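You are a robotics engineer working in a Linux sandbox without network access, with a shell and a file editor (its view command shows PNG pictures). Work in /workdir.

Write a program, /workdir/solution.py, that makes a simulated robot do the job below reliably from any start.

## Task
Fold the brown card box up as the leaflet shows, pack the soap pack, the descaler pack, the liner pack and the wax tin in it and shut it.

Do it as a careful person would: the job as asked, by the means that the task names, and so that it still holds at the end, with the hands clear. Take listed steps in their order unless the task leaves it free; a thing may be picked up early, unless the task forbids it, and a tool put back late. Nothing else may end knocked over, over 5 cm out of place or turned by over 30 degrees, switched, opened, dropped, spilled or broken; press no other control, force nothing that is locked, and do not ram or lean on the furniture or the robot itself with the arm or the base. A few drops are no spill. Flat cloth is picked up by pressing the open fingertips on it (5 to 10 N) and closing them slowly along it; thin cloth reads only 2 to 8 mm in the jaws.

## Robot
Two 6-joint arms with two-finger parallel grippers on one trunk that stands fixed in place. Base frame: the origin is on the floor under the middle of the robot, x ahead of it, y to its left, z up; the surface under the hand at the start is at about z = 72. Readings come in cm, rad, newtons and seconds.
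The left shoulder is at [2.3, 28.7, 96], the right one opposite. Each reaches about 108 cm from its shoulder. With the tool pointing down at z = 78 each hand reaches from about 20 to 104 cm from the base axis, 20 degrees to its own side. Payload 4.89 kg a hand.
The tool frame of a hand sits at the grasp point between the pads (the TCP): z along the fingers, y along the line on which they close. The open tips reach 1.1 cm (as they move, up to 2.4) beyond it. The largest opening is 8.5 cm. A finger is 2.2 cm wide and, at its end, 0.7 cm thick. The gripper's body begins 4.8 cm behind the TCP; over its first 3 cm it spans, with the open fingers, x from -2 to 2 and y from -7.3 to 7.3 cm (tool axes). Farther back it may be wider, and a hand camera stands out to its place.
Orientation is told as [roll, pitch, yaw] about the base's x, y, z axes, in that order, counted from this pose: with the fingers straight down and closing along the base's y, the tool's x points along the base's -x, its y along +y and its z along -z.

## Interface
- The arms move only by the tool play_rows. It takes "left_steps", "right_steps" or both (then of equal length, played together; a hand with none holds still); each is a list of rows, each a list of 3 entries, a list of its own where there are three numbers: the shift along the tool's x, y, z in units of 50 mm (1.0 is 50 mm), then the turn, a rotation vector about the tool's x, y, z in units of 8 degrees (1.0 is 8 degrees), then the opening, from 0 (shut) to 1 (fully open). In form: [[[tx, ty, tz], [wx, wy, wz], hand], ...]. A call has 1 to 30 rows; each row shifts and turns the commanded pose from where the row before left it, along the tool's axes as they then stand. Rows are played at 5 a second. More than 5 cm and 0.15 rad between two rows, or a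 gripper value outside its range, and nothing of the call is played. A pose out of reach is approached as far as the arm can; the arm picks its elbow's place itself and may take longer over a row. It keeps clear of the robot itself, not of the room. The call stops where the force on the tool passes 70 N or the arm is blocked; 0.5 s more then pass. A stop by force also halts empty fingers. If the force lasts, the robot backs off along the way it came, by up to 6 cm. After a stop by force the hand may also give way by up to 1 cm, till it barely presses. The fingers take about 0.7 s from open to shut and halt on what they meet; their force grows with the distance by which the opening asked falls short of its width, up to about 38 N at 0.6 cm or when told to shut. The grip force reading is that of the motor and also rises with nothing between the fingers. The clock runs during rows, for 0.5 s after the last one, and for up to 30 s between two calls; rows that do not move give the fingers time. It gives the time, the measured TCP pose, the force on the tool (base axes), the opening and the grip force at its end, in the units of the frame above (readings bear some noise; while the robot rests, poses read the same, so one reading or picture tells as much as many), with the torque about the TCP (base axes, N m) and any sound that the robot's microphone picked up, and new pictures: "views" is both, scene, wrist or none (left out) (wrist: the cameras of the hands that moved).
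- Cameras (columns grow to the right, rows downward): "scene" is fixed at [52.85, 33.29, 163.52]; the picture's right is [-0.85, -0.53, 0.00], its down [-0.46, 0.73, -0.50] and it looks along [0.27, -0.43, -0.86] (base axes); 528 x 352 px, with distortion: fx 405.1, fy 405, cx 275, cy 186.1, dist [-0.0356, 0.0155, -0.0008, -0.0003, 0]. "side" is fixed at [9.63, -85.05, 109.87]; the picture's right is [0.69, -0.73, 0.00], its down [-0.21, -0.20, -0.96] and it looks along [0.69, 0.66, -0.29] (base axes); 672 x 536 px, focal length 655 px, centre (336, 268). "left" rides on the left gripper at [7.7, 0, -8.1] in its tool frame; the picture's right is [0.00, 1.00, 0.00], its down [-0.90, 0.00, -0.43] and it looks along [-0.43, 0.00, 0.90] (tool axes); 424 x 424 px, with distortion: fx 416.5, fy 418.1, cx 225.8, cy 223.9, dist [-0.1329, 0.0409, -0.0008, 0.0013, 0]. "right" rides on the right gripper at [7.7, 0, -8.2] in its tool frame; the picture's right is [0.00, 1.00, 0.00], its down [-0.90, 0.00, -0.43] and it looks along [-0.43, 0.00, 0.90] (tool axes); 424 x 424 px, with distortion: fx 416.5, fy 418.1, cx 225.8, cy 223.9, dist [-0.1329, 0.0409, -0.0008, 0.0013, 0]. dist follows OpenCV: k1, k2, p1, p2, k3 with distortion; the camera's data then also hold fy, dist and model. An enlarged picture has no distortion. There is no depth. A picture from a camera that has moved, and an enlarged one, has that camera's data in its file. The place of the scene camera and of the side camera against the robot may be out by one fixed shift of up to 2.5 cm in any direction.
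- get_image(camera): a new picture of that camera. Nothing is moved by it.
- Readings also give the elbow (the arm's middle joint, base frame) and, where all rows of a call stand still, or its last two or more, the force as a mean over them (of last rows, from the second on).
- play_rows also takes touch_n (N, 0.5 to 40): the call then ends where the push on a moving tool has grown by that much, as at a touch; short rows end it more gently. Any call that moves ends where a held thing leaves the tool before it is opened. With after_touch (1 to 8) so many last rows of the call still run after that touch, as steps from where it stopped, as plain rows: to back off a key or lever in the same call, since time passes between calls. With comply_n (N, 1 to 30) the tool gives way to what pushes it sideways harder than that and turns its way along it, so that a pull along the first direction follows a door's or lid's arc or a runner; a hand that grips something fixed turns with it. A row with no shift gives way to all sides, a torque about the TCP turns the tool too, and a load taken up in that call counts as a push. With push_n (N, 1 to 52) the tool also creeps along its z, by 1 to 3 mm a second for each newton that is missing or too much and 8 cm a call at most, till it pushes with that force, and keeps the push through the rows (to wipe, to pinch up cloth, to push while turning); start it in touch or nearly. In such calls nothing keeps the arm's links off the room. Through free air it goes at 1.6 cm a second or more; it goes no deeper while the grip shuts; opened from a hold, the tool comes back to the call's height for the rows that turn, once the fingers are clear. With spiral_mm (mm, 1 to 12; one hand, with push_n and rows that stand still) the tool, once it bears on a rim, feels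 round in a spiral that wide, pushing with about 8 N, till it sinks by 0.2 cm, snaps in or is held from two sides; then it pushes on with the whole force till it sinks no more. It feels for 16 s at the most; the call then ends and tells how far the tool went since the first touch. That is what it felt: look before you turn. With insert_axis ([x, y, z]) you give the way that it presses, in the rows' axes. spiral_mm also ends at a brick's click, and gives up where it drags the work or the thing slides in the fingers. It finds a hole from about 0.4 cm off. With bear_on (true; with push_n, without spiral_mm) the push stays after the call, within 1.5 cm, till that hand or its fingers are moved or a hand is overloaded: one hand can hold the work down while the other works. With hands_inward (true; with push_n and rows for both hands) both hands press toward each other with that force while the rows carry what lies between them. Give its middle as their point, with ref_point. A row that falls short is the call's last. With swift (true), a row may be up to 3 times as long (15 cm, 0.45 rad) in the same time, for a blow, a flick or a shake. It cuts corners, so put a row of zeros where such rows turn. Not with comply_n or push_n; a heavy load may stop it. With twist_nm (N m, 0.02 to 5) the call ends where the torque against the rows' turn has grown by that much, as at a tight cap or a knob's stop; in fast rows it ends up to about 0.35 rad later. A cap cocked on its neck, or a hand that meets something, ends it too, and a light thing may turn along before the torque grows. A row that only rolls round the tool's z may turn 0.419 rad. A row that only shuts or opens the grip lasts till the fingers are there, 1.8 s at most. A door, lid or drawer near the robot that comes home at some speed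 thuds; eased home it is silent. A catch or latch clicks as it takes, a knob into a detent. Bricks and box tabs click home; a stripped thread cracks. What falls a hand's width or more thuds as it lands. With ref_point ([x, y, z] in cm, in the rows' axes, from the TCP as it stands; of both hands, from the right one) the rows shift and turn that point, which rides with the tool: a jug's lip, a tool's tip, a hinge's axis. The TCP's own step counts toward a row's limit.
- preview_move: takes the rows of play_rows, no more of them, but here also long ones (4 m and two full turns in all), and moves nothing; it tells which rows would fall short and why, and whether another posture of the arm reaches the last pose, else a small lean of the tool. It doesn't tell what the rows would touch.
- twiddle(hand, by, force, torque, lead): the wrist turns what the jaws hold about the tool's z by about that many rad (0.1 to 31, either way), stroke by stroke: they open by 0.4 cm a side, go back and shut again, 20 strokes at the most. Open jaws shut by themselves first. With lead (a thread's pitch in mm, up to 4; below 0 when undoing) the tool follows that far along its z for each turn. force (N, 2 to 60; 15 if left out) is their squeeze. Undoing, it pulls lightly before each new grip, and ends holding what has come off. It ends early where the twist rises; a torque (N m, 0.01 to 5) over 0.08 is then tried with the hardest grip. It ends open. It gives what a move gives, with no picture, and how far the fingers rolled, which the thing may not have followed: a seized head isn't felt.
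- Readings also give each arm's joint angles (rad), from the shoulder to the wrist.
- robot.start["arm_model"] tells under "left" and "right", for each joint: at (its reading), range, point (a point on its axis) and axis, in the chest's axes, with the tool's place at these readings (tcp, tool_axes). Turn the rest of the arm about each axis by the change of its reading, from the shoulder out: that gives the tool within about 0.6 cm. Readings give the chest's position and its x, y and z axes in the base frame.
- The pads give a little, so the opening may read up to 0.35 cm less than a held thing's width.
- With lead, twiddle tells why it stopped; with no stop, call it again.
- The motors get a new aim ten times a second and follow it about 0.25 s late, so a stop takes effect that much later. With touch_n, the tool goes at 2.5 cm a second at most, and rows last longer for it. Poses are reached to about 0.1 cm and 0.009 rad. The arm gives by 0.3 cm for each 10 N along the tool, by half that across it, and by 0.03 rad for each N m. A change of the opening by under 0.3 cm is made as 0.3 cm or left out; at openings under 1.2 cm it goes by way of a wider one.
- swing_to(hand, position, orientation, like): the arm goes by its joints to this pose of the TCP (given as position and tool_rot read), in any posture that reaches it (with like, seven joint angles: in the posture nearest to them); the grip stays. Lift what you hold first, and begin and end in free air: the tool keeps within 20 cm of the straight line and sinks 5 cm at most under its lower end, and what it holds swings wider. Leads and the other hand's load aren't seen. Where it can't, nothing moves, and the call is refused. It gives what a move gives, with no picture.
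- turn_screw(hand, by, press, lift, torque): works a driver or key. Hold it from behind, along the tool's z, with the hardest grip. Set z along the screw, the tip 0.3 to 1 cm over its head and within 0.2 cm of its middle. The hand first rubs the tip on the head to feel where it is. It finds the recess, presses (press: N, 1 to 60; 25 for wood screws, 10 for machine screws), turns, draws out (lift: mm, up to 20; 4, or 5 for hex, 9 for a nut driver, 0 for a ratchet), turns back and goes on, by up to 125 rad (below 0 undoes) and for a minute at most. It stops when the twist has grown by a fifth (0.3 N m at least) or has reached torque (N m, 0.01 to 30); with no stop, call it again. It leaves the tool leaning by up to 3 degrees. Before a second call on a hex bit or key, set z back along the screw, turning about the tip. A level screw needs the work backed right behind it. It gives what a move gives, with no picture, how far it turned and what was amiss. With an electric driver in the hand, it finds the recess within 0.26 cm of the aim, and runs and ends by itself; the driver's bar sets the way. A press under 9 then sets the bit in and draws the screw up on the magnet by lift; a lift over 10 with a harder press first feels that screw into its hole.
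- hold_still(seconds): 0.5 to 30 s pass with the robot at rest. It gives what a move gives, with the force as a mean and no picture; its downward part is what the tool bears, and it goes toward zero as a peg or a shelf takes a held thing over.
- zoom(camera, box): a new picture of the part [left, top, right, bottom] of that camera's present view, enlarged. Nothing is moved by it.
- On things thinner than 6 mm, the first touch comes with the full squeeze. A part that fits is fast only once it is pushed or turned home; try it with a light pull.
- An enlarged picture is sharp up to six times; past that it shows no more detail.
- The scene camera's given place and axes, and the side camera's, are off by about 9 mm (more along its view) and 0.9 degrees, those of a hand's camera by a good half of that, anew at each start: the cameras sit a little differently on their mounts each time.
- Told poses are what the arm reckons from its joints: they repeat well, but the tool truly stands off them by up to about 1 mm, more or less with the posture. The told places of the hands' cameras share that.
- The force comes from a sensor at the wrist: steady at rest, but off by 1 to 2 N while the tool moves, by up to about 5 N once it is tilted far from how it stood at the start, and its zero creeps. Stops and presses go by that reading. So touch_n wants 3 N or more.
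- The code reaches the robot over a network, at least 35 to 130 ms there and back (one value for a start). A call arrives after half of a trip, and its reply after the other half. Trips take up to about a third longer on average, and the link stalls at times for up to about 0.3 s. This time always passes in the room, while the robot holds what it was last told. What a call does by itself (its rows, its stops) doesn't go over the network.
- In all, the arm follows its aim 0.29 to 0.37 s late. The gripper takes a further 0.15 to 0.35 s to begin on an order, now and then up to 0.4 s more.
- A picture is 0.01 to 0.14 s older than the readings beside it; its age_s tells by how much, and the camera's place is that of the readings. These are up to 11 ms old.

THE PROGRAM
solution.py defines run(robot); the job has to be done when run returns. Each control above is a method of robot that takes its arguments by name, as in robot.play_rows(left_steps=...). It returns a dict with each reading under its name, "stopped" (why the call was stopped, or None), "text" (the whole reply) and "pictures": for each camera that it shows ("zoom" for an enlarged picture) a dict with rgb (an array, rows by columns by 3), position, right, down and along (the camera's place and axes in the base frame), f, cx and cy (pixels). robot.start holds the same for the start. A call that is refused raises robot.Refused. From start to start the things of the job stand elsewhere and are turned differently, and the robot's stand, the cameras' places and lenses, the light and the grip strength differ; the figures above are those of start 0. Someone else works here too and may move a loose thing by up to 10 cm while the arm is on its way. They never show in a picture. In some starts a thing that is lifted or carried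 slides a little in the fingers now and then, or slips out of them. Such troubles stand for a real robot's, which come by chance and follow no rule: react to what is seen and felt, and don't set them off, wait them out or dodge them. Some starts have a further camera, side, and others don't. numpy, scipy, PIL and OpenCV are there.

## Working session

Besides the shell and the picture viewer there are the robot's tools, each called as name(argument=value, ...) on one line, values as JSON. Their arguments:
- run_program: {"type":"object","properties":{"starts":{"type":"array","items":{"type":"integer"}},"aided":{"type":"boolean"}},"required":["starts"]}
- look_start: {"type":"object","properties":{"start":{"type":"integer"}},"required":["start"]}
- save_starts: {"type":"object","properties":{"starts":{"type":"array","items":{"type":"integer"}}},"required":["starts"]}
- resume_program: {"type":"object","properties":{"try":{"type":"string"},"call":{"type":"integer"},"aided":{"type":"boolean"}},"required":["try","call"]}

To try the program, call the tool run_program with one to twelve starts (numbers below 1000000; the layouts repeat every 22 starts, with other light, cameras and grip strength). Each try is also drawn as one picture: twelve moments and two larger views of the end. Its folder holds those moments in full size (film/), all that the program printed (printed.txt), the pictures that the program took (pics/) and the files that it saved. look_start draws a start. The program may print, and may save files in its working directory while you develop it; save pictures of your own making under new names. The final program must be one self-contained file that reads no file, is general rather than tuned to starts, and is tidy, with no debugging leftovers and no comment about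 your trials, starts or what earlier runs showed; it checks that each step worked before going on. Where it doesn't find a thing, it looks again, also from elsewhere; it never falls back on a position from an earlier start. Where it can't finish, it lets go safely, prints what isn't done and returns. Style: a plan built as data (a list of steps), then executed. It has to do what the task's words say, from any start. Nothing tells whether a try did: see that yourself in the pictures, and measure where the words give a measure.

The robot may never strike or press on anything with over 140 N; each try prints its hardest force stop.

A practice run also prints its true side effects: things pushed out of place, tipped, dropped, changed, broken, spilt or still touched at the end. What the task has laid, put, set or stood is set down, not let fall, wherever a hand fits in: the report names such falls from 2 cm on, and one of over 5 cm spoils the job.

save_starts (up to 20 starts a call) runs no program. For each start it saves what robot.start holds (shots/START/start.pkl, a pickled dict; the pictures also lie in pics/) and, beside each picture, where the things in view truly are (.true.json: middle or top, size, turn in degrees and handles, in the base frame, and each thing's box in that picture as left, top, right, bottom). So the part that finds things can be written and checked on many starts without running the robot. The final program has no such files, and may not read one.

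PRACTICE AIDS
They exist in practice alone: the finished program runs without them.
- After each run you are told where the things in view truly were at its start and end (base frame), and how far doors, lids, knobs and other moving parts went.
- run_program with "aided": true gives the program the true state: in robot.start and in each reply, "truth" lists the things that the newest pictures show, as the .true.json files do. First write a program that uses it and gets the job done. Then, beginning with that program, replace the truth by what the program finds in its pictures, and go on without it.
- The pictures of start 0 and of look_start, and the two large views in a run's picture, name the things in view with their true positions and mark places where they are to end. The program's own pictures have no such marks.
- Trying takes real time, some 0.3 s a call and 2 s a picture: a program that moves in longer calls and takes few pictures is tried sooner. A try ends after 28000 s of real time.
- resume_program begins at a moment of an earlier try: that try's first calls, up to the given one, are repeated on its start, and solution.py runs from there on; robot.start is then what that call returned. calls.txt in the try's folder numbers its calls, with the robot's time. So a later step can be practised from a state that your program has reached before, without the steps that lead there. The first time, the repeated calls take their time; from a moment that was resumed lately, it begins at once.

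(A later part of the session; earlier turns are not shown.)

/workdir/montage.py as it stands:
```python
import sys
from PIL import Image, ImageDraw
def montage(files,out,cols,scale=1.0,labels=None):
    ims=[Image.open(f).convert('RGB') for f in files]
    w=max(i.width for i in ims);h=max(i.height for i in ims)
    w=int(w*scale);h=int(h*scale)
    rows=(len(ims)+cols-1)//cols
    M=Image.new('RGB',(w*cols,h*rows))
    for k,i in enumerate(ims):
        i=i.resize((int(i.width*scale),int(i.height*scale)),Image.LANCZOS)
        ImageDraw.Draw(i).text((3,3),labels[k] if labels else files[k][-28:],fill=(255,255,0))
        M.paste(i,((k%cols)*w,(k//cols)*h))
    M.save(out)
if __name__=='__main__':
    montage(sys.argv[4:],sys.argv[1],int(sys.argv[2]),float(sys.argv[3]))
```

View /workdir/v/a.png

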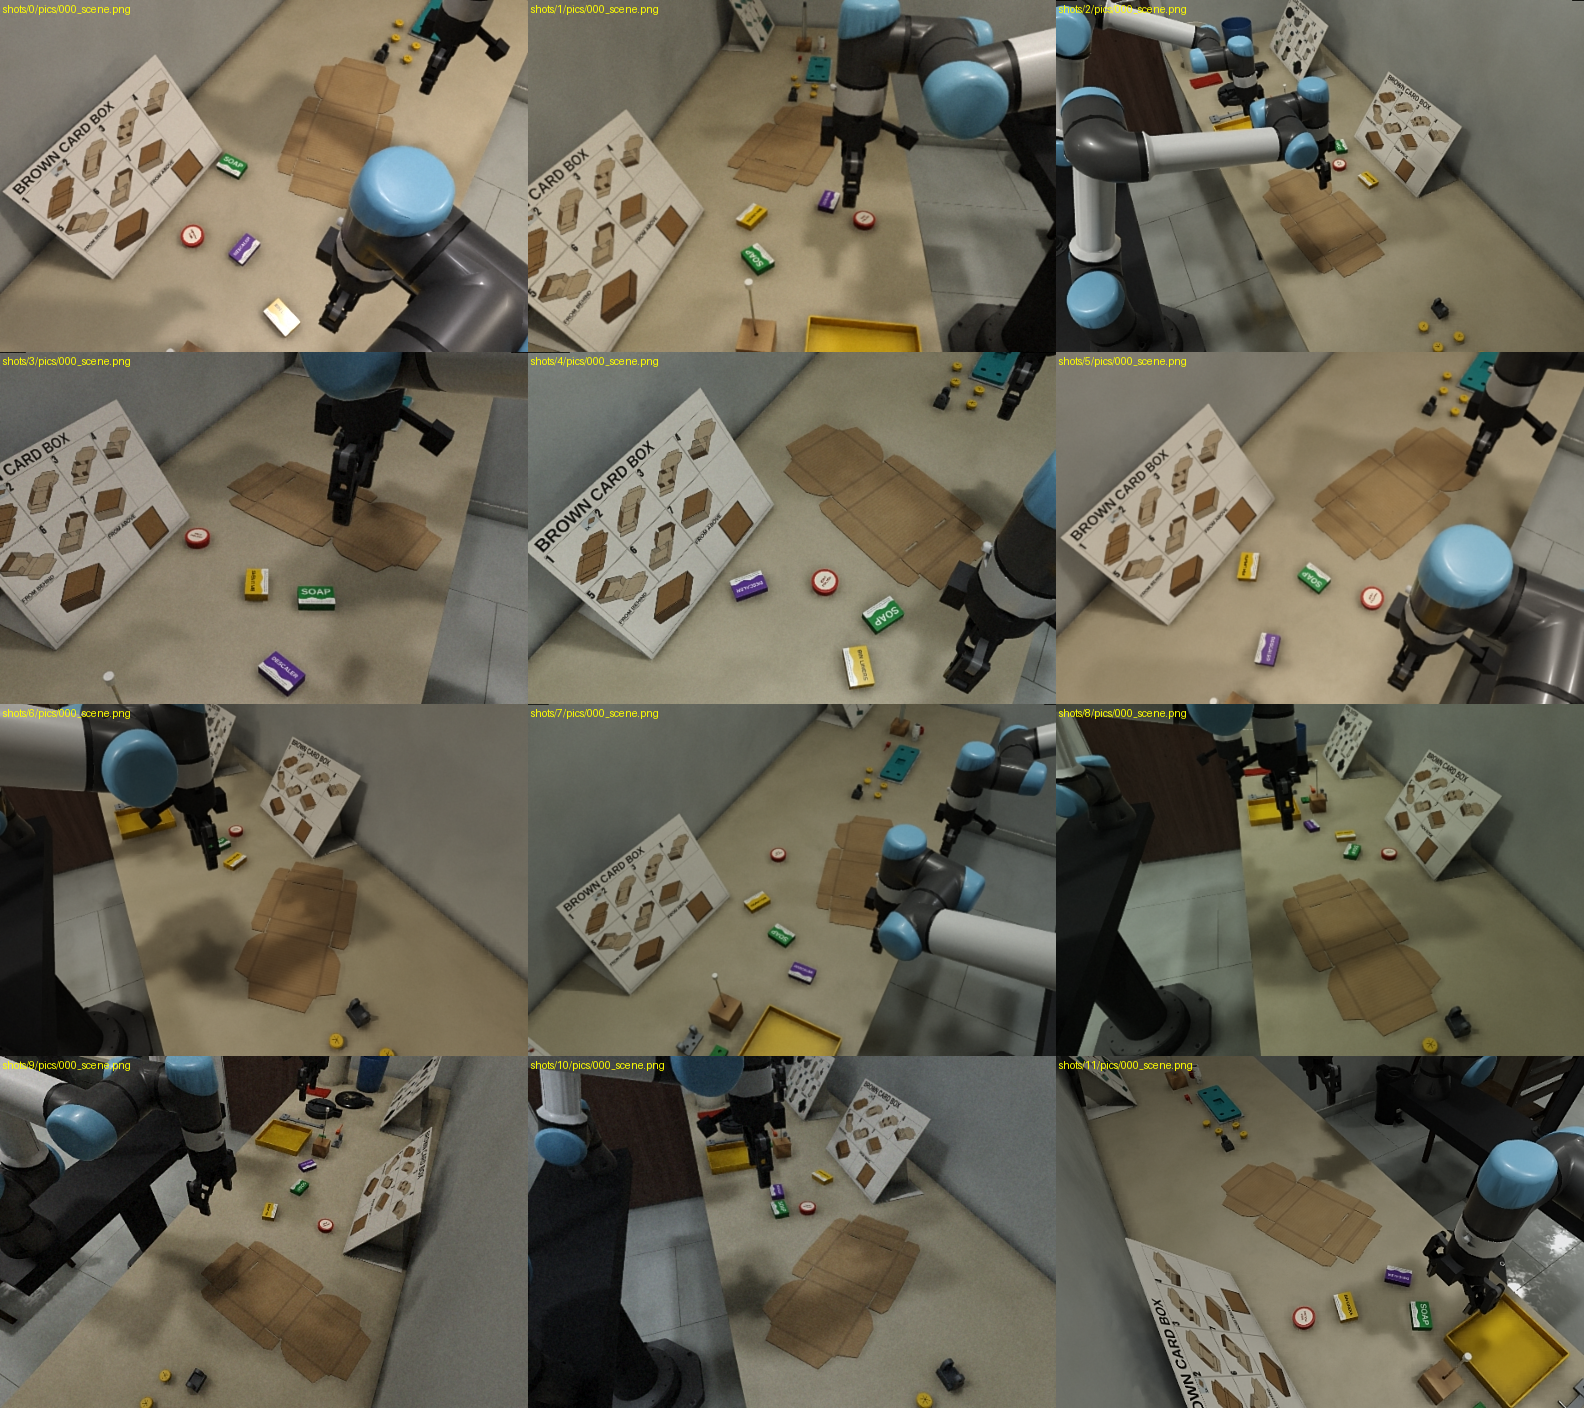

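View /workdir/v/b.png

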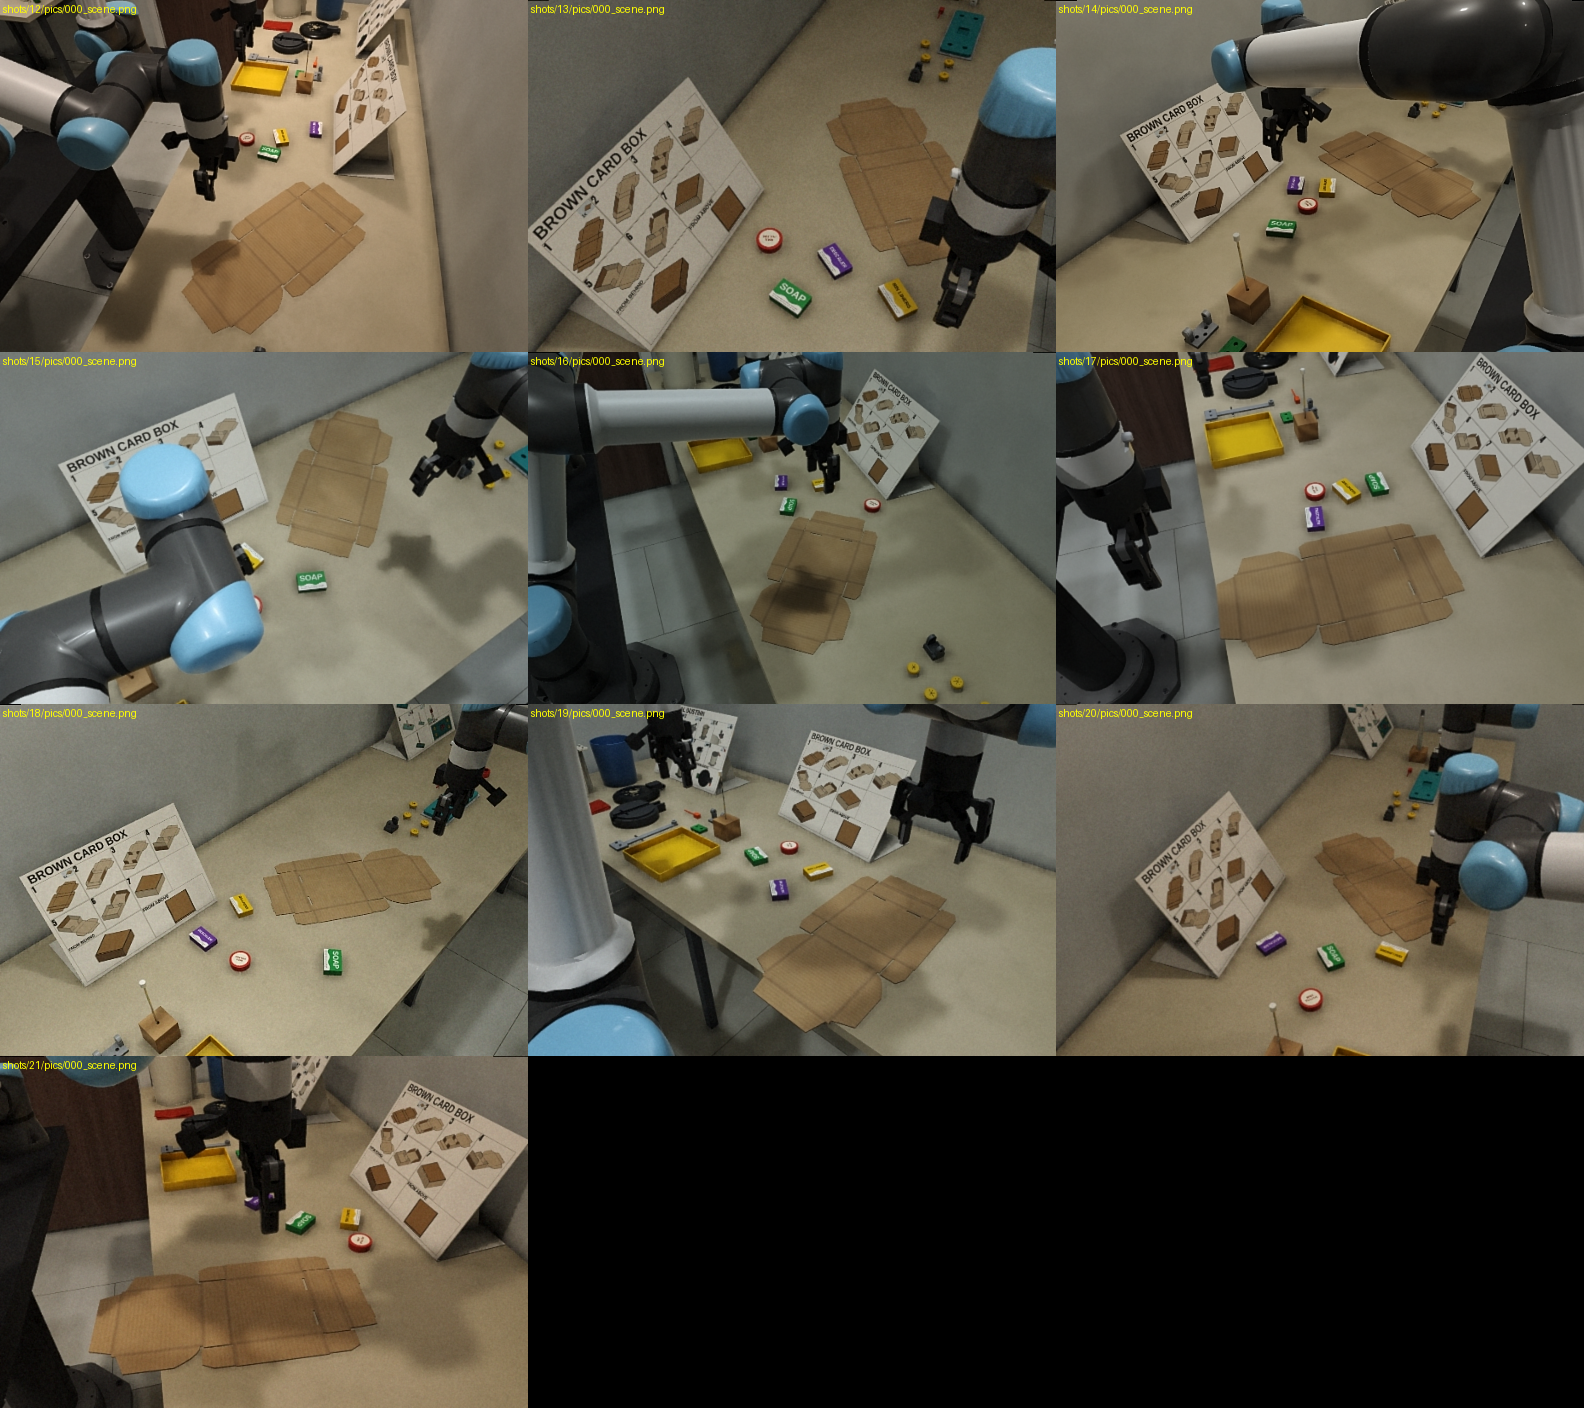

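```bash
cd /workdir; cat > solution.py <<'E'
import numpy as np
from PIL import Image
def run(robot):
    for k,b in enumerate([[245,110,450,275],[255,115,355,200],[340,115,450,200],[245,160,345,250],[320,160,430,270],[230,295,650,445]]):
        r=robot.zoom(camera='side',box=b)
        print(r['pictures']['zoom']['rgb'].shape, r['text'])
    print([a for a in dir(robot) if not a.startswith('_')])
    print(robot.start.get('truth'))
E
python3 - <<'E'
import json,pickle,glob
for i in [19,21,12,6]:
    T={}
    for f in glob.glob(f'shots/{i}/pics/*.true.json'):
        for t in json.load(open(f))['things']: T[t['name']]=t
    print(i,[k for k in T])
E
```

```text
19 ['brown card box', 'soap pack', 'brown card box inside', 'descaler pack', 'liner pack', 'wax tin', 'lift rod', 'yellow tray', 'brown card box left back ear', 'brown card box left side', 'brown card box back wall', 'brown card box left lid wing', 'rod stand', 'brown card box lid', 'brown card box left front ear', 'pedal pad']
21 ['brown card box', 'soap pack', 'brown card box inside', 'descaler pack', 'liner pack', 'wax tin', 'lift rod', 'rod stand', 'brown card box left side', 'brown card box left back ear', 'yellow tray', 'brown card box back wall', 'brown card box left front ear', 'brown card box left lid wing', 'brown card box front wall', 'pedal pad']
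12 ['brown card box', 'soap pack', 'brown card box inside', 'descaler pack', 'liner pack', 'wax tin', 'brown card box right back ear', 'brown card box right lid wing', 'brown card box back wall', 'brown card box lid', 'brown card box right side', 'brown card box lid flap', 'brown card box left lid wing', 'lift rod', 'brown card box left back ear', 'brown card box right front ear']
6 ['brown card box', 'soap pack', 'brown card box inside', 'descaler pack', 'liner pack', 'wax tin', 'lift rod', 'rod stand', 'brown card box right lid wing', 'brown card box right back ear', 'pedal pad', 'hinge bracket', 'yellow tray', 'brown card box lid', 'brown card box back wall', 'brown card box lid flap']
```

run_program(starts=[0], aided=true)

```text
start 0: the program ran to its end; ended at 1 s after 6 calls; force stops 0; side effects: none; picture: runs/003_start0/film.png
truly, at the start (base frame, cm): brown card box middle [74.9, -30.8, 72.1], turned -167.0 degrees; soap pack middle [94.6, -8.9, 73.0], turned -178.0 degrees; brown card box inside top [74.9, -31.0, 72.3], turned -167.0 degrees; descaler pack middle [78.9, 8.4, 72.9], turned -95.0 degrees; liner pack middle [63.4, 17.0, 73.0], turned 164.0 degrees; wax tin middle [91.1, 12.2, 72.9], turned -28.0 degrees; brown card box right side middle [64.1, -33.3, 72.1], turned to 0.0 degrees (shut 90.0, open 0.0); brown card box right front ear middle [61.6, -22.6, 72.1], turned to -0.0 degrees (shut 90.0, open 0.0); lift rod middle [73.4, 34.7, 82.8], turned -90.0 degrees; brown card box right back ear middle [66.5, -43.9, 72.1], turned to 0.0 degrees (shut 90.0, open 0.0); brown card box front wall middle [72.5, -20.2, 72.1], turned to -0.0 degrees (shut 90.0, open 0.0); brown card box back wall middle [77.4, -41.4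, 72.1], turned to -0.0 degrees (shut 90.0, open 0.0); brown card box wall top middle [71.8, -17.5, 72.1], turned to -0.0 degrees (shut 90.0, open 0.0); brown card box inner wall middle [71.2, -14.8, 72.1], turned to 0.0 degrees (shut 90.0, open 0.0); brown card box right lid wing middle [69.9, -54.1, 72.1], turned to 0.0 degrees (shut 90.0, open 0.0); yellow tray middle [54.6, 37.0, 73.4], turned -90.0 degrees
truly, at the end (base frame, cm): brown card box middle [74.9, -30.8, 72.1], turned -167.0 degrees; soap pack middle [94.6, -8.9, 73.0], turned -178.0 degrees; brown card box inside top [74.9, -31.0, 72.3], turned -167.0 degrees; descaler pack middle [78.9, 8.4, 72.9], turned -95.0 degrees; liner pack middle [63.4, 17.0, 73.0], turned 164.0 degrees; wax tin middle [91.1, 12.2, 72.9], turned -28.0 degrees; brown card box right side middle [64.1, -33.3, 72.1], turned to 0.0 degrees (shut 90.0, open 0.0); brown card box right front ear middle [61.6, -22.6, 72.1], turned to -0.0 degrees (shut 90.0, open 0.0); lift rod middle [73.4, 34.7, 82.8], turned -90.0 degrees; brown card box right back ear middle [66.5, -43.9, 72.1], turned to 0.0 degrees (shut 90.0, open 0.0); brown card box front wall middle [72.5, -20.2, 72.1], turned to -0.0 degrees (shut 90.0, open 0.0); brown card box back wall middle [77.4, -41.4, 72.1], turned to -0.0 degrees (shut 90.0, open 0.0); brown card box wall top middle [71.8, -17.5, 72.1], turned to -0.0 degrees (shut 90.0, open 0.0); brown card box inner wall middle [71.2, -14.8, 72.1], turned to 0.0 degrees (shut 90.0, open 0.0); brown card box right lid wing middle [69.9, -54.1, 72.1], turned to 0.0 degrees (shut 90.0, open 0.0); yellow tray middle [54.6, 37.0, 73.4], turned -90.0 degrees
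truly, parts that move: brown card box right side turns from 90 (shut) to 0 (open) degrees: 0 at the start, 0 to 0 on the way, 0 at the end; brown card box right front ear turns from 90 (shut) to 0 (open) degrees: -0 at the start, -0 to -0 on the way, -0 at the end; brown card box right back ear turns from 90 (shut) to 0 (open) degrees: 0 at the start, 0 to 0 on the way, 0 at the end; brown card box front wall turns from 90 (shut) to 0 (open) degrees: -0 at the start, -0 to -0 on the way, -0 at the end; brown card box back wall turns from 90 (shut) to 0 (open) degrees: -0 at the start, -0 to -0 on the way, -0 at the end; brown card box wall top turns from 90 (shut) to 0 (open) degrees: -0 at the start, -0 to -0 on the way, -0 at the end; brown card box inner wall turns from 90 (shut) to 0 (open) degrees: 0 at the start, 0 to 0 on the way, 0 at the end; brown card box right lid wing turns from 90 (shut) to 0 (open) degrees: 0 at the start, 0 to 0 on the way, 0 at the end
p pack', 'centre': [94.6, -8.9, 73.0], 'size': [6.8, 4.5, 2.0], 'yaw': -178.0, 'tilt': 0, 'foot_top_z': [72.0, 74.0]}, {'name': 'brown card box inside', 'top': [74.9, -31.0, 72.3], 'size': [14.6, 13.1], 'yaw': -167.0}, {'name': 'descaler pack', 'centre': [78.9, 8.4, 72.9], 'size': [6.6, 4.2, 1.9], 'yaw': -95.0, 'tilt': 0, 'foot_top_z': [72.0, 73.9]}, {'name': 'liner pack', 'centre': [63.4, 17.0, 73.0], 'size': [7.0, 4.4, 2.0], 'yaw': 164.0, 'tilt': 0, 'foot_top_z': [72.0, 74.0]}, {'name': 'wax tin', 'centre': [91.1, 12.2, 72.9], 'size': [5.4, 5.4, 1.9], 'yaw': -28.0, 'tilt': 0, 'foot_top_z': [72.0, 73.9]}, {'name': 'brown card box right side', 'centre': [64.1, -33.3, 72.1], 'moves': 'turns', 'axis': [-0.22, 0.97, 0.0], 'pivot': [66.5, -32.8, 72.1], 'now': 0.0, 'shut_open': [90.0, 0.0]}, {'name': 'brown card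 box right front ear', 'centre': [61.6, -22.6, 72.1], 'handles': [[61.5, -20.3, 72.1]], 'moves': 'turns', 'axis': [0.97, 0.22, 0.0], 'pivot': [62.2, -25.5, 72.1], 'now': -0.0, 'shut_open': [90.0, 0.0]}, {'name': 'lift rod', 'centre': [73.4, 34.7, 82.8], 'size': [1.2, 1.2, 20.0], 'yaw': -90.0, 'tilt': 2, 'foot_top_z': [72.8, 92.8]}, {'name': 'brown card box right back ear', 'centre': [66.5, -43.9, 72.1], 'handles': [[67.4, -45.8, 72.1]], 'moves': 'turns', 'axis': [-0.97, -0.22, 0.0], 'pivot': [65.8, -41.2, 72.1], 'now': 0.0, 'shut_open': [90.0, 0.0]}, {'name': 'brown card box front wall', 'centre': [72.5, -20.2, 72.1], 'moves': 'turns', 'axis': [0.97, 0.22, 0.0], 'pivot': [73.0, -22.6, 72.1], 'now': -0.0, 'shut_open': [90.0, 0.0]}, {'name': 'brown card box back wall', 'centre': [77.4, -41.4, 72.1], 'moves': 'turns', 'axis': [-0.97, -0.22, 0.0], 'pivot': [76.8, -39.0, 72.1], 'now': -0.0, 'shut_open': [90.0, 0.0]}, {'name': 'brown card box wall top', 'centre': [71.8, -17.5, 72.1], 'moves': 'turns', 'axis': [0.97, 0.22, 0.0], 'pivot': [71.9, -17.8, 72.1], 'now': -0.0, 'shut_open': [90.0, 0.0]}, {'name': 'brown card box inner wall', 'centre': [71.2, -14.8, 72.1], 'handles': [[70.9, -13.3, 72.1]], 'moves': 'turns', 'axis': [0.97, 0.22, 0.0], 'pivot': [71.8, -17.2, 72.1], 'now': 0.0, 'shut_open': [90.0, 0.0]}, {'name': 'brown card box right lid wing', 'centre': [69.9, -54.1, 72.1], 'handles': [[68.8, -55.5, 72.1]], 'moves': 'turns', 'axis': [-0.22, 0.97, 0.0], 'pivot': [71.7, -53.4, 72.1], 'now': 0.0, 'shut_open': [90.0, 0.0]}, {'name': 'yellow tray', 'centre': [54.6, 37.0, 73.4], 'size': [19.0, 20.5, 2.8], 'yaw': -90.0, 'tilt': 0, 'foot_top_z': [72.0, 74.8]}]
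```

```bash
cd /workdir; ls -R runs | head -40; cat runs/003_start0/calls.txt; head -c 1500 runs/003_start0/printed.txt; python3 montage.py v/a.png 2 1 runs/003_start0/pics/*zoom*.png
```

```text
runs:
003_start0

runs/003_start0:
calls.txt
film
film.png
pics
printed.txt
solution.py

runs/003_start0/film:
00_0s.png
01_0s.png
02_0s.png
03_0s.png
04_0s.png
05_0s.png
06_1s.png
07_1s.png
08_1s.png
09_1s.png
10_1s.png
11_1s.png

runs/003_start0/pics:
000_left.json
000_left.png
000_right.json
000_right.png
000_scene.json
000_scene.png
000_side.json
000_side.png
001_zoom.json
001_zoom.png
002_zoom.json
002_zoom.png
003_zoom.json
003_zoom.png
1 0.1 s zoom
2 0.2 s zoom
3 0.3 s zoom
4 0.4 s zoom
5 0.6 s zoom
6 0.7 s zoom
(536, 672, 3) 3.25 times; it has an f, cx and cy of its own
(536, 672, 3) 6.31 times; it has an f, cx and cy of its own
(536, 672, 3) 6.11 times; it has an f, cx and cy of its own
(536, 672, 3) 5.96 times; it has an f, cx and cy of its own
(536, 672, 3) 4.87 times; it has an f, cx and cy of its own
(536, 672, 3) 1.60 times; it has an f, cx and cy of its own
['Refused', 'start']
[{'name': 'brown card box', 'centre': [74.9, -30.8, 72.1], 'size': [17.3, 16.8, 0.3], 'yaw': -167.0, 'tilt': 0, 'foot_top_z': [72.0, 72.3]}, {'name': 'soap pack', 'centre': [94.6, -8.9, 73.0], 'size': [6.8, 4.5, 2.0], 'yaw': -178.0, 'tilt': 0, 'foot_top_z': [72.0, 74.0]}, {'name': 'brown card box inside', 'top': [74.9, -31.0, 72.3], 'size': [14.6, 13.1], 'yaw': -167.0}, {'name': 'descaler pack', 'centre': [78.9, 8.4, 72.9], 'size': [6.6, 4.2, 1.9], 'yaw': -95.0, 'tilt': 0, 'foot_top_z': [72.0, 73.9]}, {'name': 'liner pack', 'centre': [63.4, 17.0, 73.0], 'size': [7.0, 4.4, 2.0], 'yaw': 164.0, 'tilt': 0, 'foot_top_z': [72.0, 74.0]}, {'name': 'wax tin', 'centre': [91.1, 12.2, 72.9], 'size':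 [5.4, 5.4, 1.9], 'yaw': -28.0, 'tilt': 0, 'foot_top_z': [72.0, 73.9]}, {'name': 'brown card box right side', 'centre': [64.1, -33.3, 72.1], 'moves': 'turns', 'axis': [-0.22, 0.97, 0.0], 'pivot': [66.5, -32.8, 72.1], 'now': 0.0, 'shut_open': [90.0, 0.0]}, {'name': 'brown card box right front ear', 'centre': [61.6, -22.6, 72.1], 'handles': [[61.5, -20.3, 72.1]], 'moves': 'turns', 'axis': [0.97, 0.22, 0.0], 'pivot': [62.2
```

View /workdir/v/a.png

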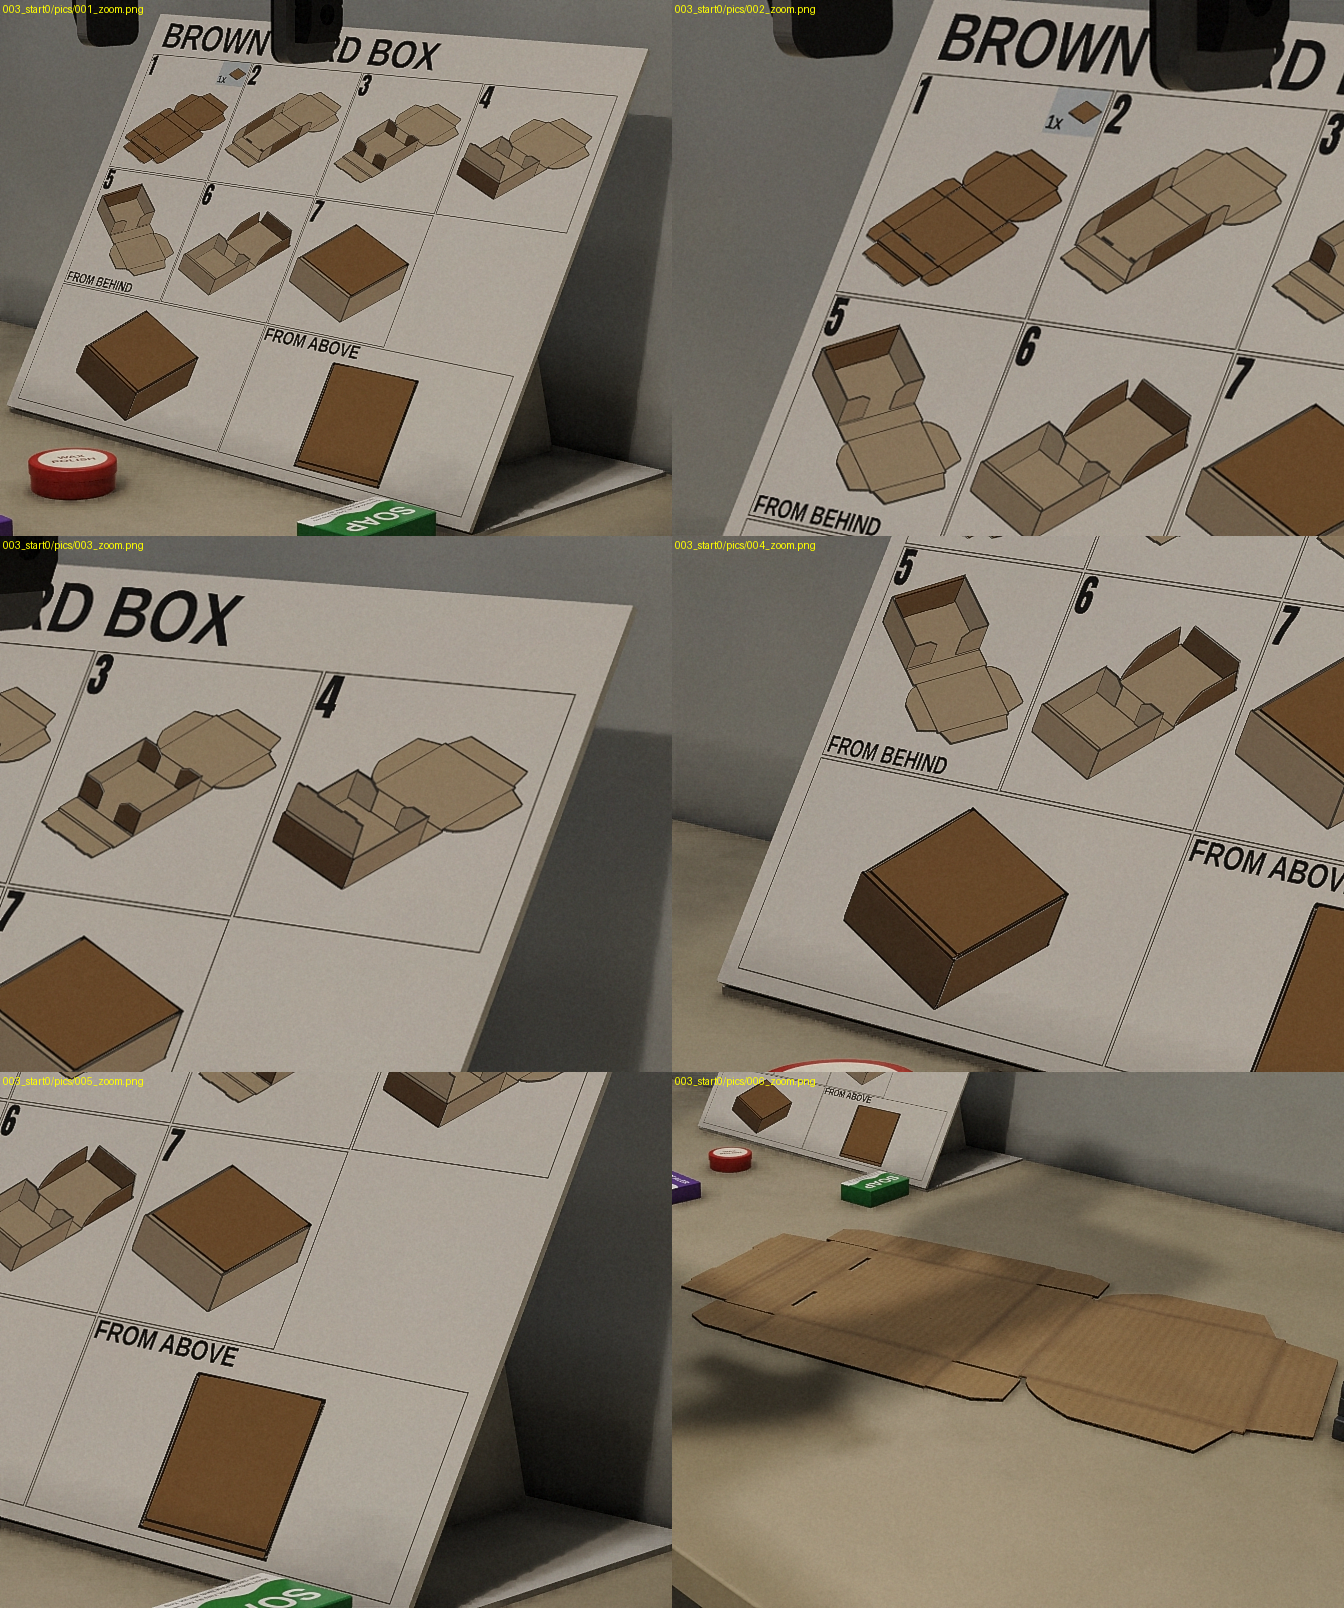

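```bash
cd /workdir; cat > lib.py <<'E'
import numpy as np, json, pickle
from scipy.spatial.transform import Rotation as Rot
R0=np.diag([-1.,1.,-1.])
def rz(a): return Rot.from_euler('z',a,degrees=True).as_matrix()
def ry(a): return Rot.from_euler('y',a,degrees=True).as_matrix()
def rx(a): return Rot.from_euler('x',a,degrees=True).as_matrix()
def A(*a): return np.array(a,float)
def unit(v): v=np.asarray(v,float); return v/np.linalg.norm(v)
HANDS=('left','right')
class Bot:
    def __init__(s,robot):
        s.robot=robot; s.r=robot.start; s.cmd={}; s.grip={}; s.T={}; s.n=0
        s.take(s.r)
        for h in HANDS:
            s.cmd[h]=s.pose(h); s.grip[h]=min(1,max(0,s.r[h+'_finger_gap']/8.5))
    def take(s,r):
        if 'left_position' in r: s.r=r
        for t in r.get('truth') or []: s.T[t['name'].replace('brown card box','box').replace('box ','')]=t
        return r
    def pose(s,h):
        return A(*s.r[h+'_position']), Rot.from_euler('xyz',s.r[h+'_tool_rot']).as_matrix()@R0
    def force(s,h): return A(*s.r[h+'_force'])
    def call(s,name,**k):
        s.n+=1
        return s.take(getattr(s.robot,name)(**k))
    def move(s,left=None,right=None,step=3.0,ang=0.14,views='none',**kw):
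        """each: list of (p,R,grip) or (p,R,grip,nrows); None keeps"""
        ways={h:w for h,w in (('left',left),('right',right)) if w is not None}
        for h in ways:
            if isinstance(ways[h],tuple): ways[h]=[ways[h]]
        n=max(len(w) for w in ways.values())
        cur={h:(s.cmd[h][0],s.cmd[h][1],s.grip[h]) for h in ways}
        seq={h:[cur[h]] for h in ways}
        for i in range(n):
            tg={};m=1
            for h,w in ways.items():
                t=w[i] if i<len(w) else (None,None,None)
                t3=tuple(cur[h][j] if (j>=len(t) or t[j] is None) else t[j] for j in range(3))
                tg[h]=(np.asarray(t3[0],float),t3[1],t3[2])
                m=max(m,int(np.ceil(np.linalg.norm(tg[h][0]-cur[h][0])/step-1e-6)),int(np.ceil(Rot.from_matrix(cur[h][1].T@tg[h][1]).magnitude()/ang-1e-6)),t[3] if len(t)>3 else 1)
            for h in ways:
                p0,Ra,g0=cur[h];p1,Rb,g1=tg[h];w=Rot.from_matrix(Ra.T@Rb).as_rotvec()
                for j in range(1,m+1):
                    seq[h].append((p0+(p1-p0)*j/m,Ra@Rot.from_rotvec(w*j/m).as_matrix(),g1))
                cur[h]=tg[h]
        N=len(next(iter(seq.values())))-1
        for a in range(0,N,30):
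            b=min(N,a+30);args={}
            for h in ways:
                rows=[]
                for j in range(a,b):
                    p0,Ra,_=seq[h][j];p1,Rb,g=seq[h][j+1]
                    rows.append([(Ra.T@(p1-p0)/5).tolist(),(Rot.from_matrix(Ra.T@Rb).as_rotvec()/np.radians(8)).tolist(),float(g)])
                args[h+'_steps']=rows
            r=s.call('play_rows',views=views if b==N else 'none',**args,**kw)
            for h in ways:
                s.cmd[h]=seq[h][b][:2]; s.grip[h]=seq[h][b][2]
            if r['stopped'] or 'push_n' in kw or 'comply_n' in kw:
                for h in ways: s.cmd[h]=s.pose(h)
            if r['stopped']:
                print('  stopped:',r['stopped']); break
        return r
    def show(s,tag=''):
        o=f'[{s.n}] {tag} t={s.r["time"]:.0f}'
        for h in HANDS:
            p,R=s.pose(h)
            o+=f' | {h[0]} p={np.round(p,2)} e={np.round(p-s.cmd[h][0],2)} F={s.r[h+"_force"]} g={s.r[h+"_finger_gap"]}'
        print(o)
    def angles(s):
        print('   ',{k:round(t['now']) for k,t in s.T.items() if 'now' in t}, s.T['box']['centre'],s.T['box']['yaw'],s.T['box']['tilt'])
def project(pic,P):
    P=np.asarray(P,float)-A(*pic['position'])
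    z=P@A(*pic['along']);x=P@A(*pic['right'])/z;y=P@A(*pic['down'])/z
    if pic.get('dist') is not None:
        k1,k2,p1,p2,k3=pic['dist'];r2=x*x+y*y;q=1+r2*(k1+r2*(k2+r2*k3))
        x,y=x*q+2*p1*x*y+p2*(r2+2*x*x),y*q+p1*(r2+2*y*y)+2*p2*x*y
    return np.stack([pic['cx']+pic['f']*x,pic['cy']+pic.get('fy',pic['f'])*y],-1)
E
cat > b.sh <<'E'
#!/bin/bash
cat lib.py "$@" > solution.py
E
chmod +x b.sh
cat > e1.py <<'E'
def run(robot):
    b=Bot(robot)
    c=A(*b.T['box']['centre']);B=rz(b.T['box']['yaw'])
    out=[]
    for v in [-12,0,12,26]:
        R=rz(13)@ry(25.4)@R0
        tgt=c+B@A(0,v,0)
        cam=tgt+A(0,0,34)
        p=cam-R@A(7.7,0,-8.2)
        r=b.move(right=(p,R,1),views='wrist');b.show()
        print(r['text'][-300:] if v==0 else '')
        for box in ([0,0,212,212],[212,0,424,212],[0,212,212,424],[212,212,424,424],[106,106,318,318]):
            b.call('zoom',camera='right',box=box)
    for k,t in b.T.items(): print(k,t)
E
./b.sh e1.py
```

```text
(no output)
```

run_program(starts=[0], aided=true)

```text
start 0: the program ran to its end; ended at 10 s after 24 calls; force stops 0; side effects: none; picture: runs/004_start0/film.png
truly, at the start (base frame, cm): brown card box middle [74.9, -30.8, 72.1], turned -167.0 degrees; soap pack middle [94.6, -8.9, 73.0], turned -178.0 degrees; brown card box inside top [74.9, -31.0, 72.3], turned -167.0 degrees; descaler pack middle [78.9, 8.4, 72.9], turned -95.0 degrees; liner pack middle [63.4, 17.0, 73.0], turned 164.0 degrees; wax tin middle [91.1, 12.2, 72.9], turned -28.0 degrees; brown card box right side middle [64.1, -33.3, 72.1], turned to 0.0 degrees (shut 90.0, open 0.0); brown card box right front ear middle [61.6, -22.6, 72.1], turned to -0.0 degrees (shut 90.0, open 0.0); lift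 rod middle [73.4, 34.7, 82.8], turned -90.0 degrees; brown card box right back ear middle [66.5, -43.9, 72.1], turned to 0.0 degrees (shut 90.0, open 0.0); brown card box front wall middle [72.5, -20.2, 72.1], turned to -0.0 degrees (shut 90.0, open 0.0); brown card box back wall middle [77.4, -41.4, 72.1], turned to -0.0 degrees (shut 90.0, open 0.0); brown card box wall top middle [71.8, -17.5, 72.1], turned to -0.0 degrees (shut 90.0, open 0.0); brown card box inner wall middle [71.2, -14.8, 72.1], turned to 0.0 degrees (shut 90.0, open 0.0); brown card box right lid wing middle [69.9, -54.1, 72.1], turned to 0.0 degrees (shut 90.0, open 0.0); yellow tray middle [54.6, 37.0, 73.4], turned -90.0 degrees
truly, at the end (base frame, cm): brown card box middle [74.9, -30.8, 72.1], turned -167.0 degrees; soap pack middle [94.6, -8.9, 73.0], turned -178.0 degrees; brown card box inside top [74.9, -31.0, 72.3], turned -167.0 degrees; descaler pack middle [78.9, 8.4, 72.9], turned -95.0 degrees; liner pack middle [63.4, 17.0, 73.0], turned 164.0 degrees; wax tin middle [91.1, 12.2, 72.9], turned -28.0 degrees; brown card box lid middle [79.7, -51.5, 72.1], turned to 0.0 degrees (shut 90.0, open 0.0); brown card box left lid wing middle [89.6, -49.5, 72.1], turned to 0.0 degrees (shut 90.0, open 0.0); brown card box lid flap middle [81.9, -61.1, 72.1], turned to 0.0 degrees (shut 90.0, open 0.0); swivel fork middle [78.8, -67.5, 74.2], turned -90.0 degrees; brown card box back wall middle [77.4, -41.4, 72.1], turned to -0.0 degrees (shut 90.0, open 0.0); brown card box right lid wing middle [69.9, -54.1, 72.1], turned to 0.0 degrees (shut 90.0, open 0.0); brown card box left back ear middle [88.2, -38.9, 72.1], turned to 0.0 degrees (shut 90.0, open 0.0); cloth clip middle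 [71.3, -70.0, 73.0], turned -90.0 degrees; brown card box right back ear middle [66.5, -43.9, 72.1], turned to 0.0 degrees (shut 90.0, open 0.0); lift rod middle [73.4, 34.7, 82.8], turned -90.0 degrees
truly, parts that move: brown card box right side turns from 90 (shut) to 0 (open) degrees: 0 at the start, 0 to 0 on the way, 0 at the end; brown card box right front ear turns from 90 (shut) to 0 (open) degrees: -0 at the start, -0 to -0 on the way, -0 at the end; brown card box right back ear turns from 90 (shut) to 0 (open) degrees: 0 at the start, 0 to 0 on the way, 0 at the end; brown card box front wall turns from 90 (shut) to 0 (open) degrees: -0 at the start, -0 to -0 on the way, -0 at the end; brown card box back wall turns from 90 (shut) to 0 (open) degrees: -0 at the start, -0 to -0 on the way, -0 at the end; brown card box wall top turns from 90 (shut) to 0 (open) degrees: -0 at the start, -0 to -0 on the way, -0 at the end; brown card box inner wall turns from 90 (shut) to 0 (open) degrees: 0 at the start, 0 to 0 on the way, 0 at the end; brown card box right lid wing turns from 90 (shut) to 0 (open) degrees: 0 at the start, 0 to 0 on the way, 0 at the end
': 'turns', 'axis': [-0.97, -0.22, 0.0], 'pivot': [76.8, -39.0, 72.1], 'now': -0.0, 'shut_open': [90.0, 0.0]}
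wall top {'name': 'brown card box wall top', 'centre': [71.8, -17.5, 72.1], 'moves': 'turns', 'axis': [0.97, 0.22, 0.0], 'pivot': [71.9, -17.8, 72.1], 'now': -0.0, 'shut_open': [90.0, 0.0]}
inner wall {'name': 'brown card box inner wall', 'centre': [71.2, -14.8, 72.1], 'handles': [[70.9, -13.3, 72.1]], 'moves': 'turns', 'axis': [0.97, 0.22, 0.0], 'pivot': [71.8, -17.2, 72.1], 'now': 0.0, 'shut_open': [90.0, 0.0]}
right lid wing {'name': 'brown card box right lid wing', 'centre': [69.9, -54.1, 72.1], 'handles': [[68.8, -55.5, 72.1]], 'moves': 'turns', 'axis': [-0.22, 0.97, 0.0], 'pivot': [71.7, -53.4, 72.1], 'now': 0.0, 'shut_open': [90.0, 0.0]}
yellow tray {'name': 'yellow tray', 'centre': [54.6, 37.0, 73.4], 'size': [19.0, 20.5, 2.8], 'yaw': -90.0, 'tilt': 0, 'foot_top_z': [72.0, 74.8]}
left front ear {'name': 'brown card box left front ear', 'centre': [83.3, -17.6, 72.1], 'handles': [[81.8, -15.6, 72.1]], 'moves': 'turns', 'axis': [0.97, 0.22, 0.0], 'pivot': [84.0, -20.4, 72.1], 'now': -0.0, 'shut_open': [90.0, 0.0]}
left side {'name': 'brown card box left side', 'centre': [85.7, -28.3, 72.1], 'moves': 'turns', 'axis': [0.22, -0.97, 0.0], 'pivot': [83.3, -28.9, 72.1], 'now': 0.0, 'shut_open': [90.0, 0.0]}
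left back ear {'name': 'brown card box left back ear', 'centre': [88.2, -38.9, 72.1], 'handles': [[87.7, -41.1, 72.1]], 'moves': 'turns', 'axis': [-0.97, -0.22, 0.0], 'pivot': [87.6, -36.2, 72.1], 'now': 0.0, 'shut_open': [90.0, 0.0]}
lid {'name': 'brown card box lid', 'centre': [79.7, -51.5, 72.1], 'moves': 'turns', 'axis': [-0.97, -0.22, 0.0], 'pivot': [77.9, -43.8, 72.1], 'now': 0.0, 'shut_open': [90.0, 0.0]}
left lid wing {'name': 'brown card box left lid wing', 'centre': [89.6, -49.5, 72.1], 'handles': [[91.2, -50.3, 72.1]], 'moves': 'turns', 'axis': [0.22, -0.97, 0.0], 'pivot': [87.7, -49.7, 72.1], 'now': 0.0, 'shut_open': [90.0, 0.0]}
lid flap {'name': 'brown card box lid flap', 'centre': [81.9, -61.1, 72.1], 'handles': [[82.2, -62.4, 72.1]], 'moves': 'turns', 'axis': [-0.97, -0.22, 0.0], 'pivot': [81.4, -59.2, 72.1], 'now': 0.0, 'shut_open': [90.0, 0.0]}
swivel fork {'name': 'swivel fork', 'centre': [78.8, -67.5, 74.2], 'size': [4.3, 3.3, 4.4], 'yaw': -90.0, 'tilt': 0, 'foot_top_z': [72.0, 76.4]}
cloth clip {'name': 'cloth clip', 'centre': [71.3, -70.0, 73.0], 'size': [2.8, 2.8, 1.9], 'yaw': -90.0, 'tilt': 0, 'foot_top_z': [72.0, 73.9]}
```

```bash
cd /workdir; head -12 runs/004_start0/printed.txt | cut -c1-250; ls runs/004_start0/pics | grep png | tr '\n' ' '; cat > rect.py <<'E'
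import sys,json,glob,cv2
from lib import *
from PIL import Image
def load(f):
    p=json.load(open(f[:-4]+'.json'));p['rgb']=np.array(Image.open(f).convert('RGB'));return p
def rectify(pic,c,yaw,z,u0,u1,v0,v1,s):
    us=np.arange(u0,u1,1/s);vs=np.arange(v0,v1,1/s)
    U,V=np.meshgrid(us,vs,indexing='ij')
    P=np.stack([U,V,0*U],-1)@rz(yaw).T+A(c[0],c[1],z)
    q=project(pic,P).astype(np.float32)
    im=cv2.remap(pic['rgb'],q[...,0]-0.5,q[...,1]-0.5,cv2.INTER_CUBIC)
    m=(q[...,0]>1)&(q[...,1]>1)&(q[...,0]<pic['rgb'].shape[1]-1)&(q[...,1]<pic['rgb'].shape[0]-1)
    return im,m
E
python3 - <<'E'
from rect import *
fs=sorted(glob.glob('runs/004_start0/pics/*zoom.png'))
s=32
acc=0;W=0
for f in fs:
    p=load(f)
    im,m=rectify(p,(74.9,-30.8),-167,72.3,-15,15,-21,36,s)
    w=cv2.distanceTransform(m.astype(np.uint8),cv2.DIST_L2,3)**3*(im.sum(-1)>110)+1e-3*m
    acc=acc+im*w[...,None];W=W+w
im=(acc/np.maximum(W,1e-6)[...,None]).astype(np.uint8)
for u in range(-15,16,5): cv2.putText(im,str(u),(2,int((u+15)*s)+4),0,0.5,(255,255,0));cv2.line(im,(25,int((u+15)*s)),(40,int((u+15)*s)),(255,255,0))
for v in range(-20,36,5): cv2.putText(im,str(v),(int((v+21)*s)-8,15),0,0.5,(255,255,0));cv2.line(im,(int((v+21)*s),18),(int((v+21)*s),30),(255,255,0))
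Image.fromarray(im).save('v/a.png')
E
```

```text
[1]  t=2 | l p=[ 54.09  14.72 105.38] e=[ 0.    0.04 -0.01] F=[0.3, 0.1, 0.0] g=8.52 | r p=[ 75.56 -18.29  95.35] e=[ 0.01  0.04 -0.04] F=[-1.2, -0.8, -2.2] g=8.52

[7]  t=5 | l p=[ 54.1   14.68 105.39] e=[0.01 0.   0.  ] F=[0.0, -0.2, -0.3] g=8.52 | r p=[ 78.28 -29.98  95.39] e=[0.03 0.05 0.  ] F=[0.0, -0.7, -2.7] g=8.52
ight_gripper_force: 0.0
right_joint angles: [0.01, 0.937, 0.0, 0.625, 1.129, 1.66, -0.197]
right_elbow: [40.21, -40.99, 121.18]
right joints allow a turn about the tool's z of: [3.142, -2.793]
chest position: [-0.01, -0.0, 96.02]
chest axes: [[1.0, -0.0001, 0.0], [0.0001, 1.0, 0.0], [0.0, 0.0, 1.0]]
[13]  t=7 | l p=[ 54.09  14.69 105.39] e=[0.   0.01 0.  ] F=[0.2, 0.1, -0.1] g=8.52 | r p=[ 80.91 -41.68  95.37] e=[-0.04  0.04 -0.02] F=[-0.6, -0.2, -2.7] g=8.52

[19]  t=9 | l p=[ 54.1   14.68 105.38] e=[ 0.01  0.   -0.01] F=[0.3, 0.0, 0.3] g=8.52 | r p=[ 83.5  -53.48  95.32] e=[-0.6   1.88 -0.07] F=[-0.1, -0.6, -2.6] g=8.52
000_left.png 000_right.png 000_scene.png 000_side.png 001_right.png 002_zoom.png 003_zoom.png 004_zoom.png 005_zoom.png 006_zoom.png 007_right.png 008_zoom.png 009_zoom.png 010_zoom.png 011_zoom.png 013_zoom.png 014_right.png 015_zoom.png 016_zoom.png 017_zoom.png 018_zoom.png 019_zoom.png 020_right.png 021_zoom.png 022_zoom.png 023_zoom.png 024_zoom.png 025_zoom.png 
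```

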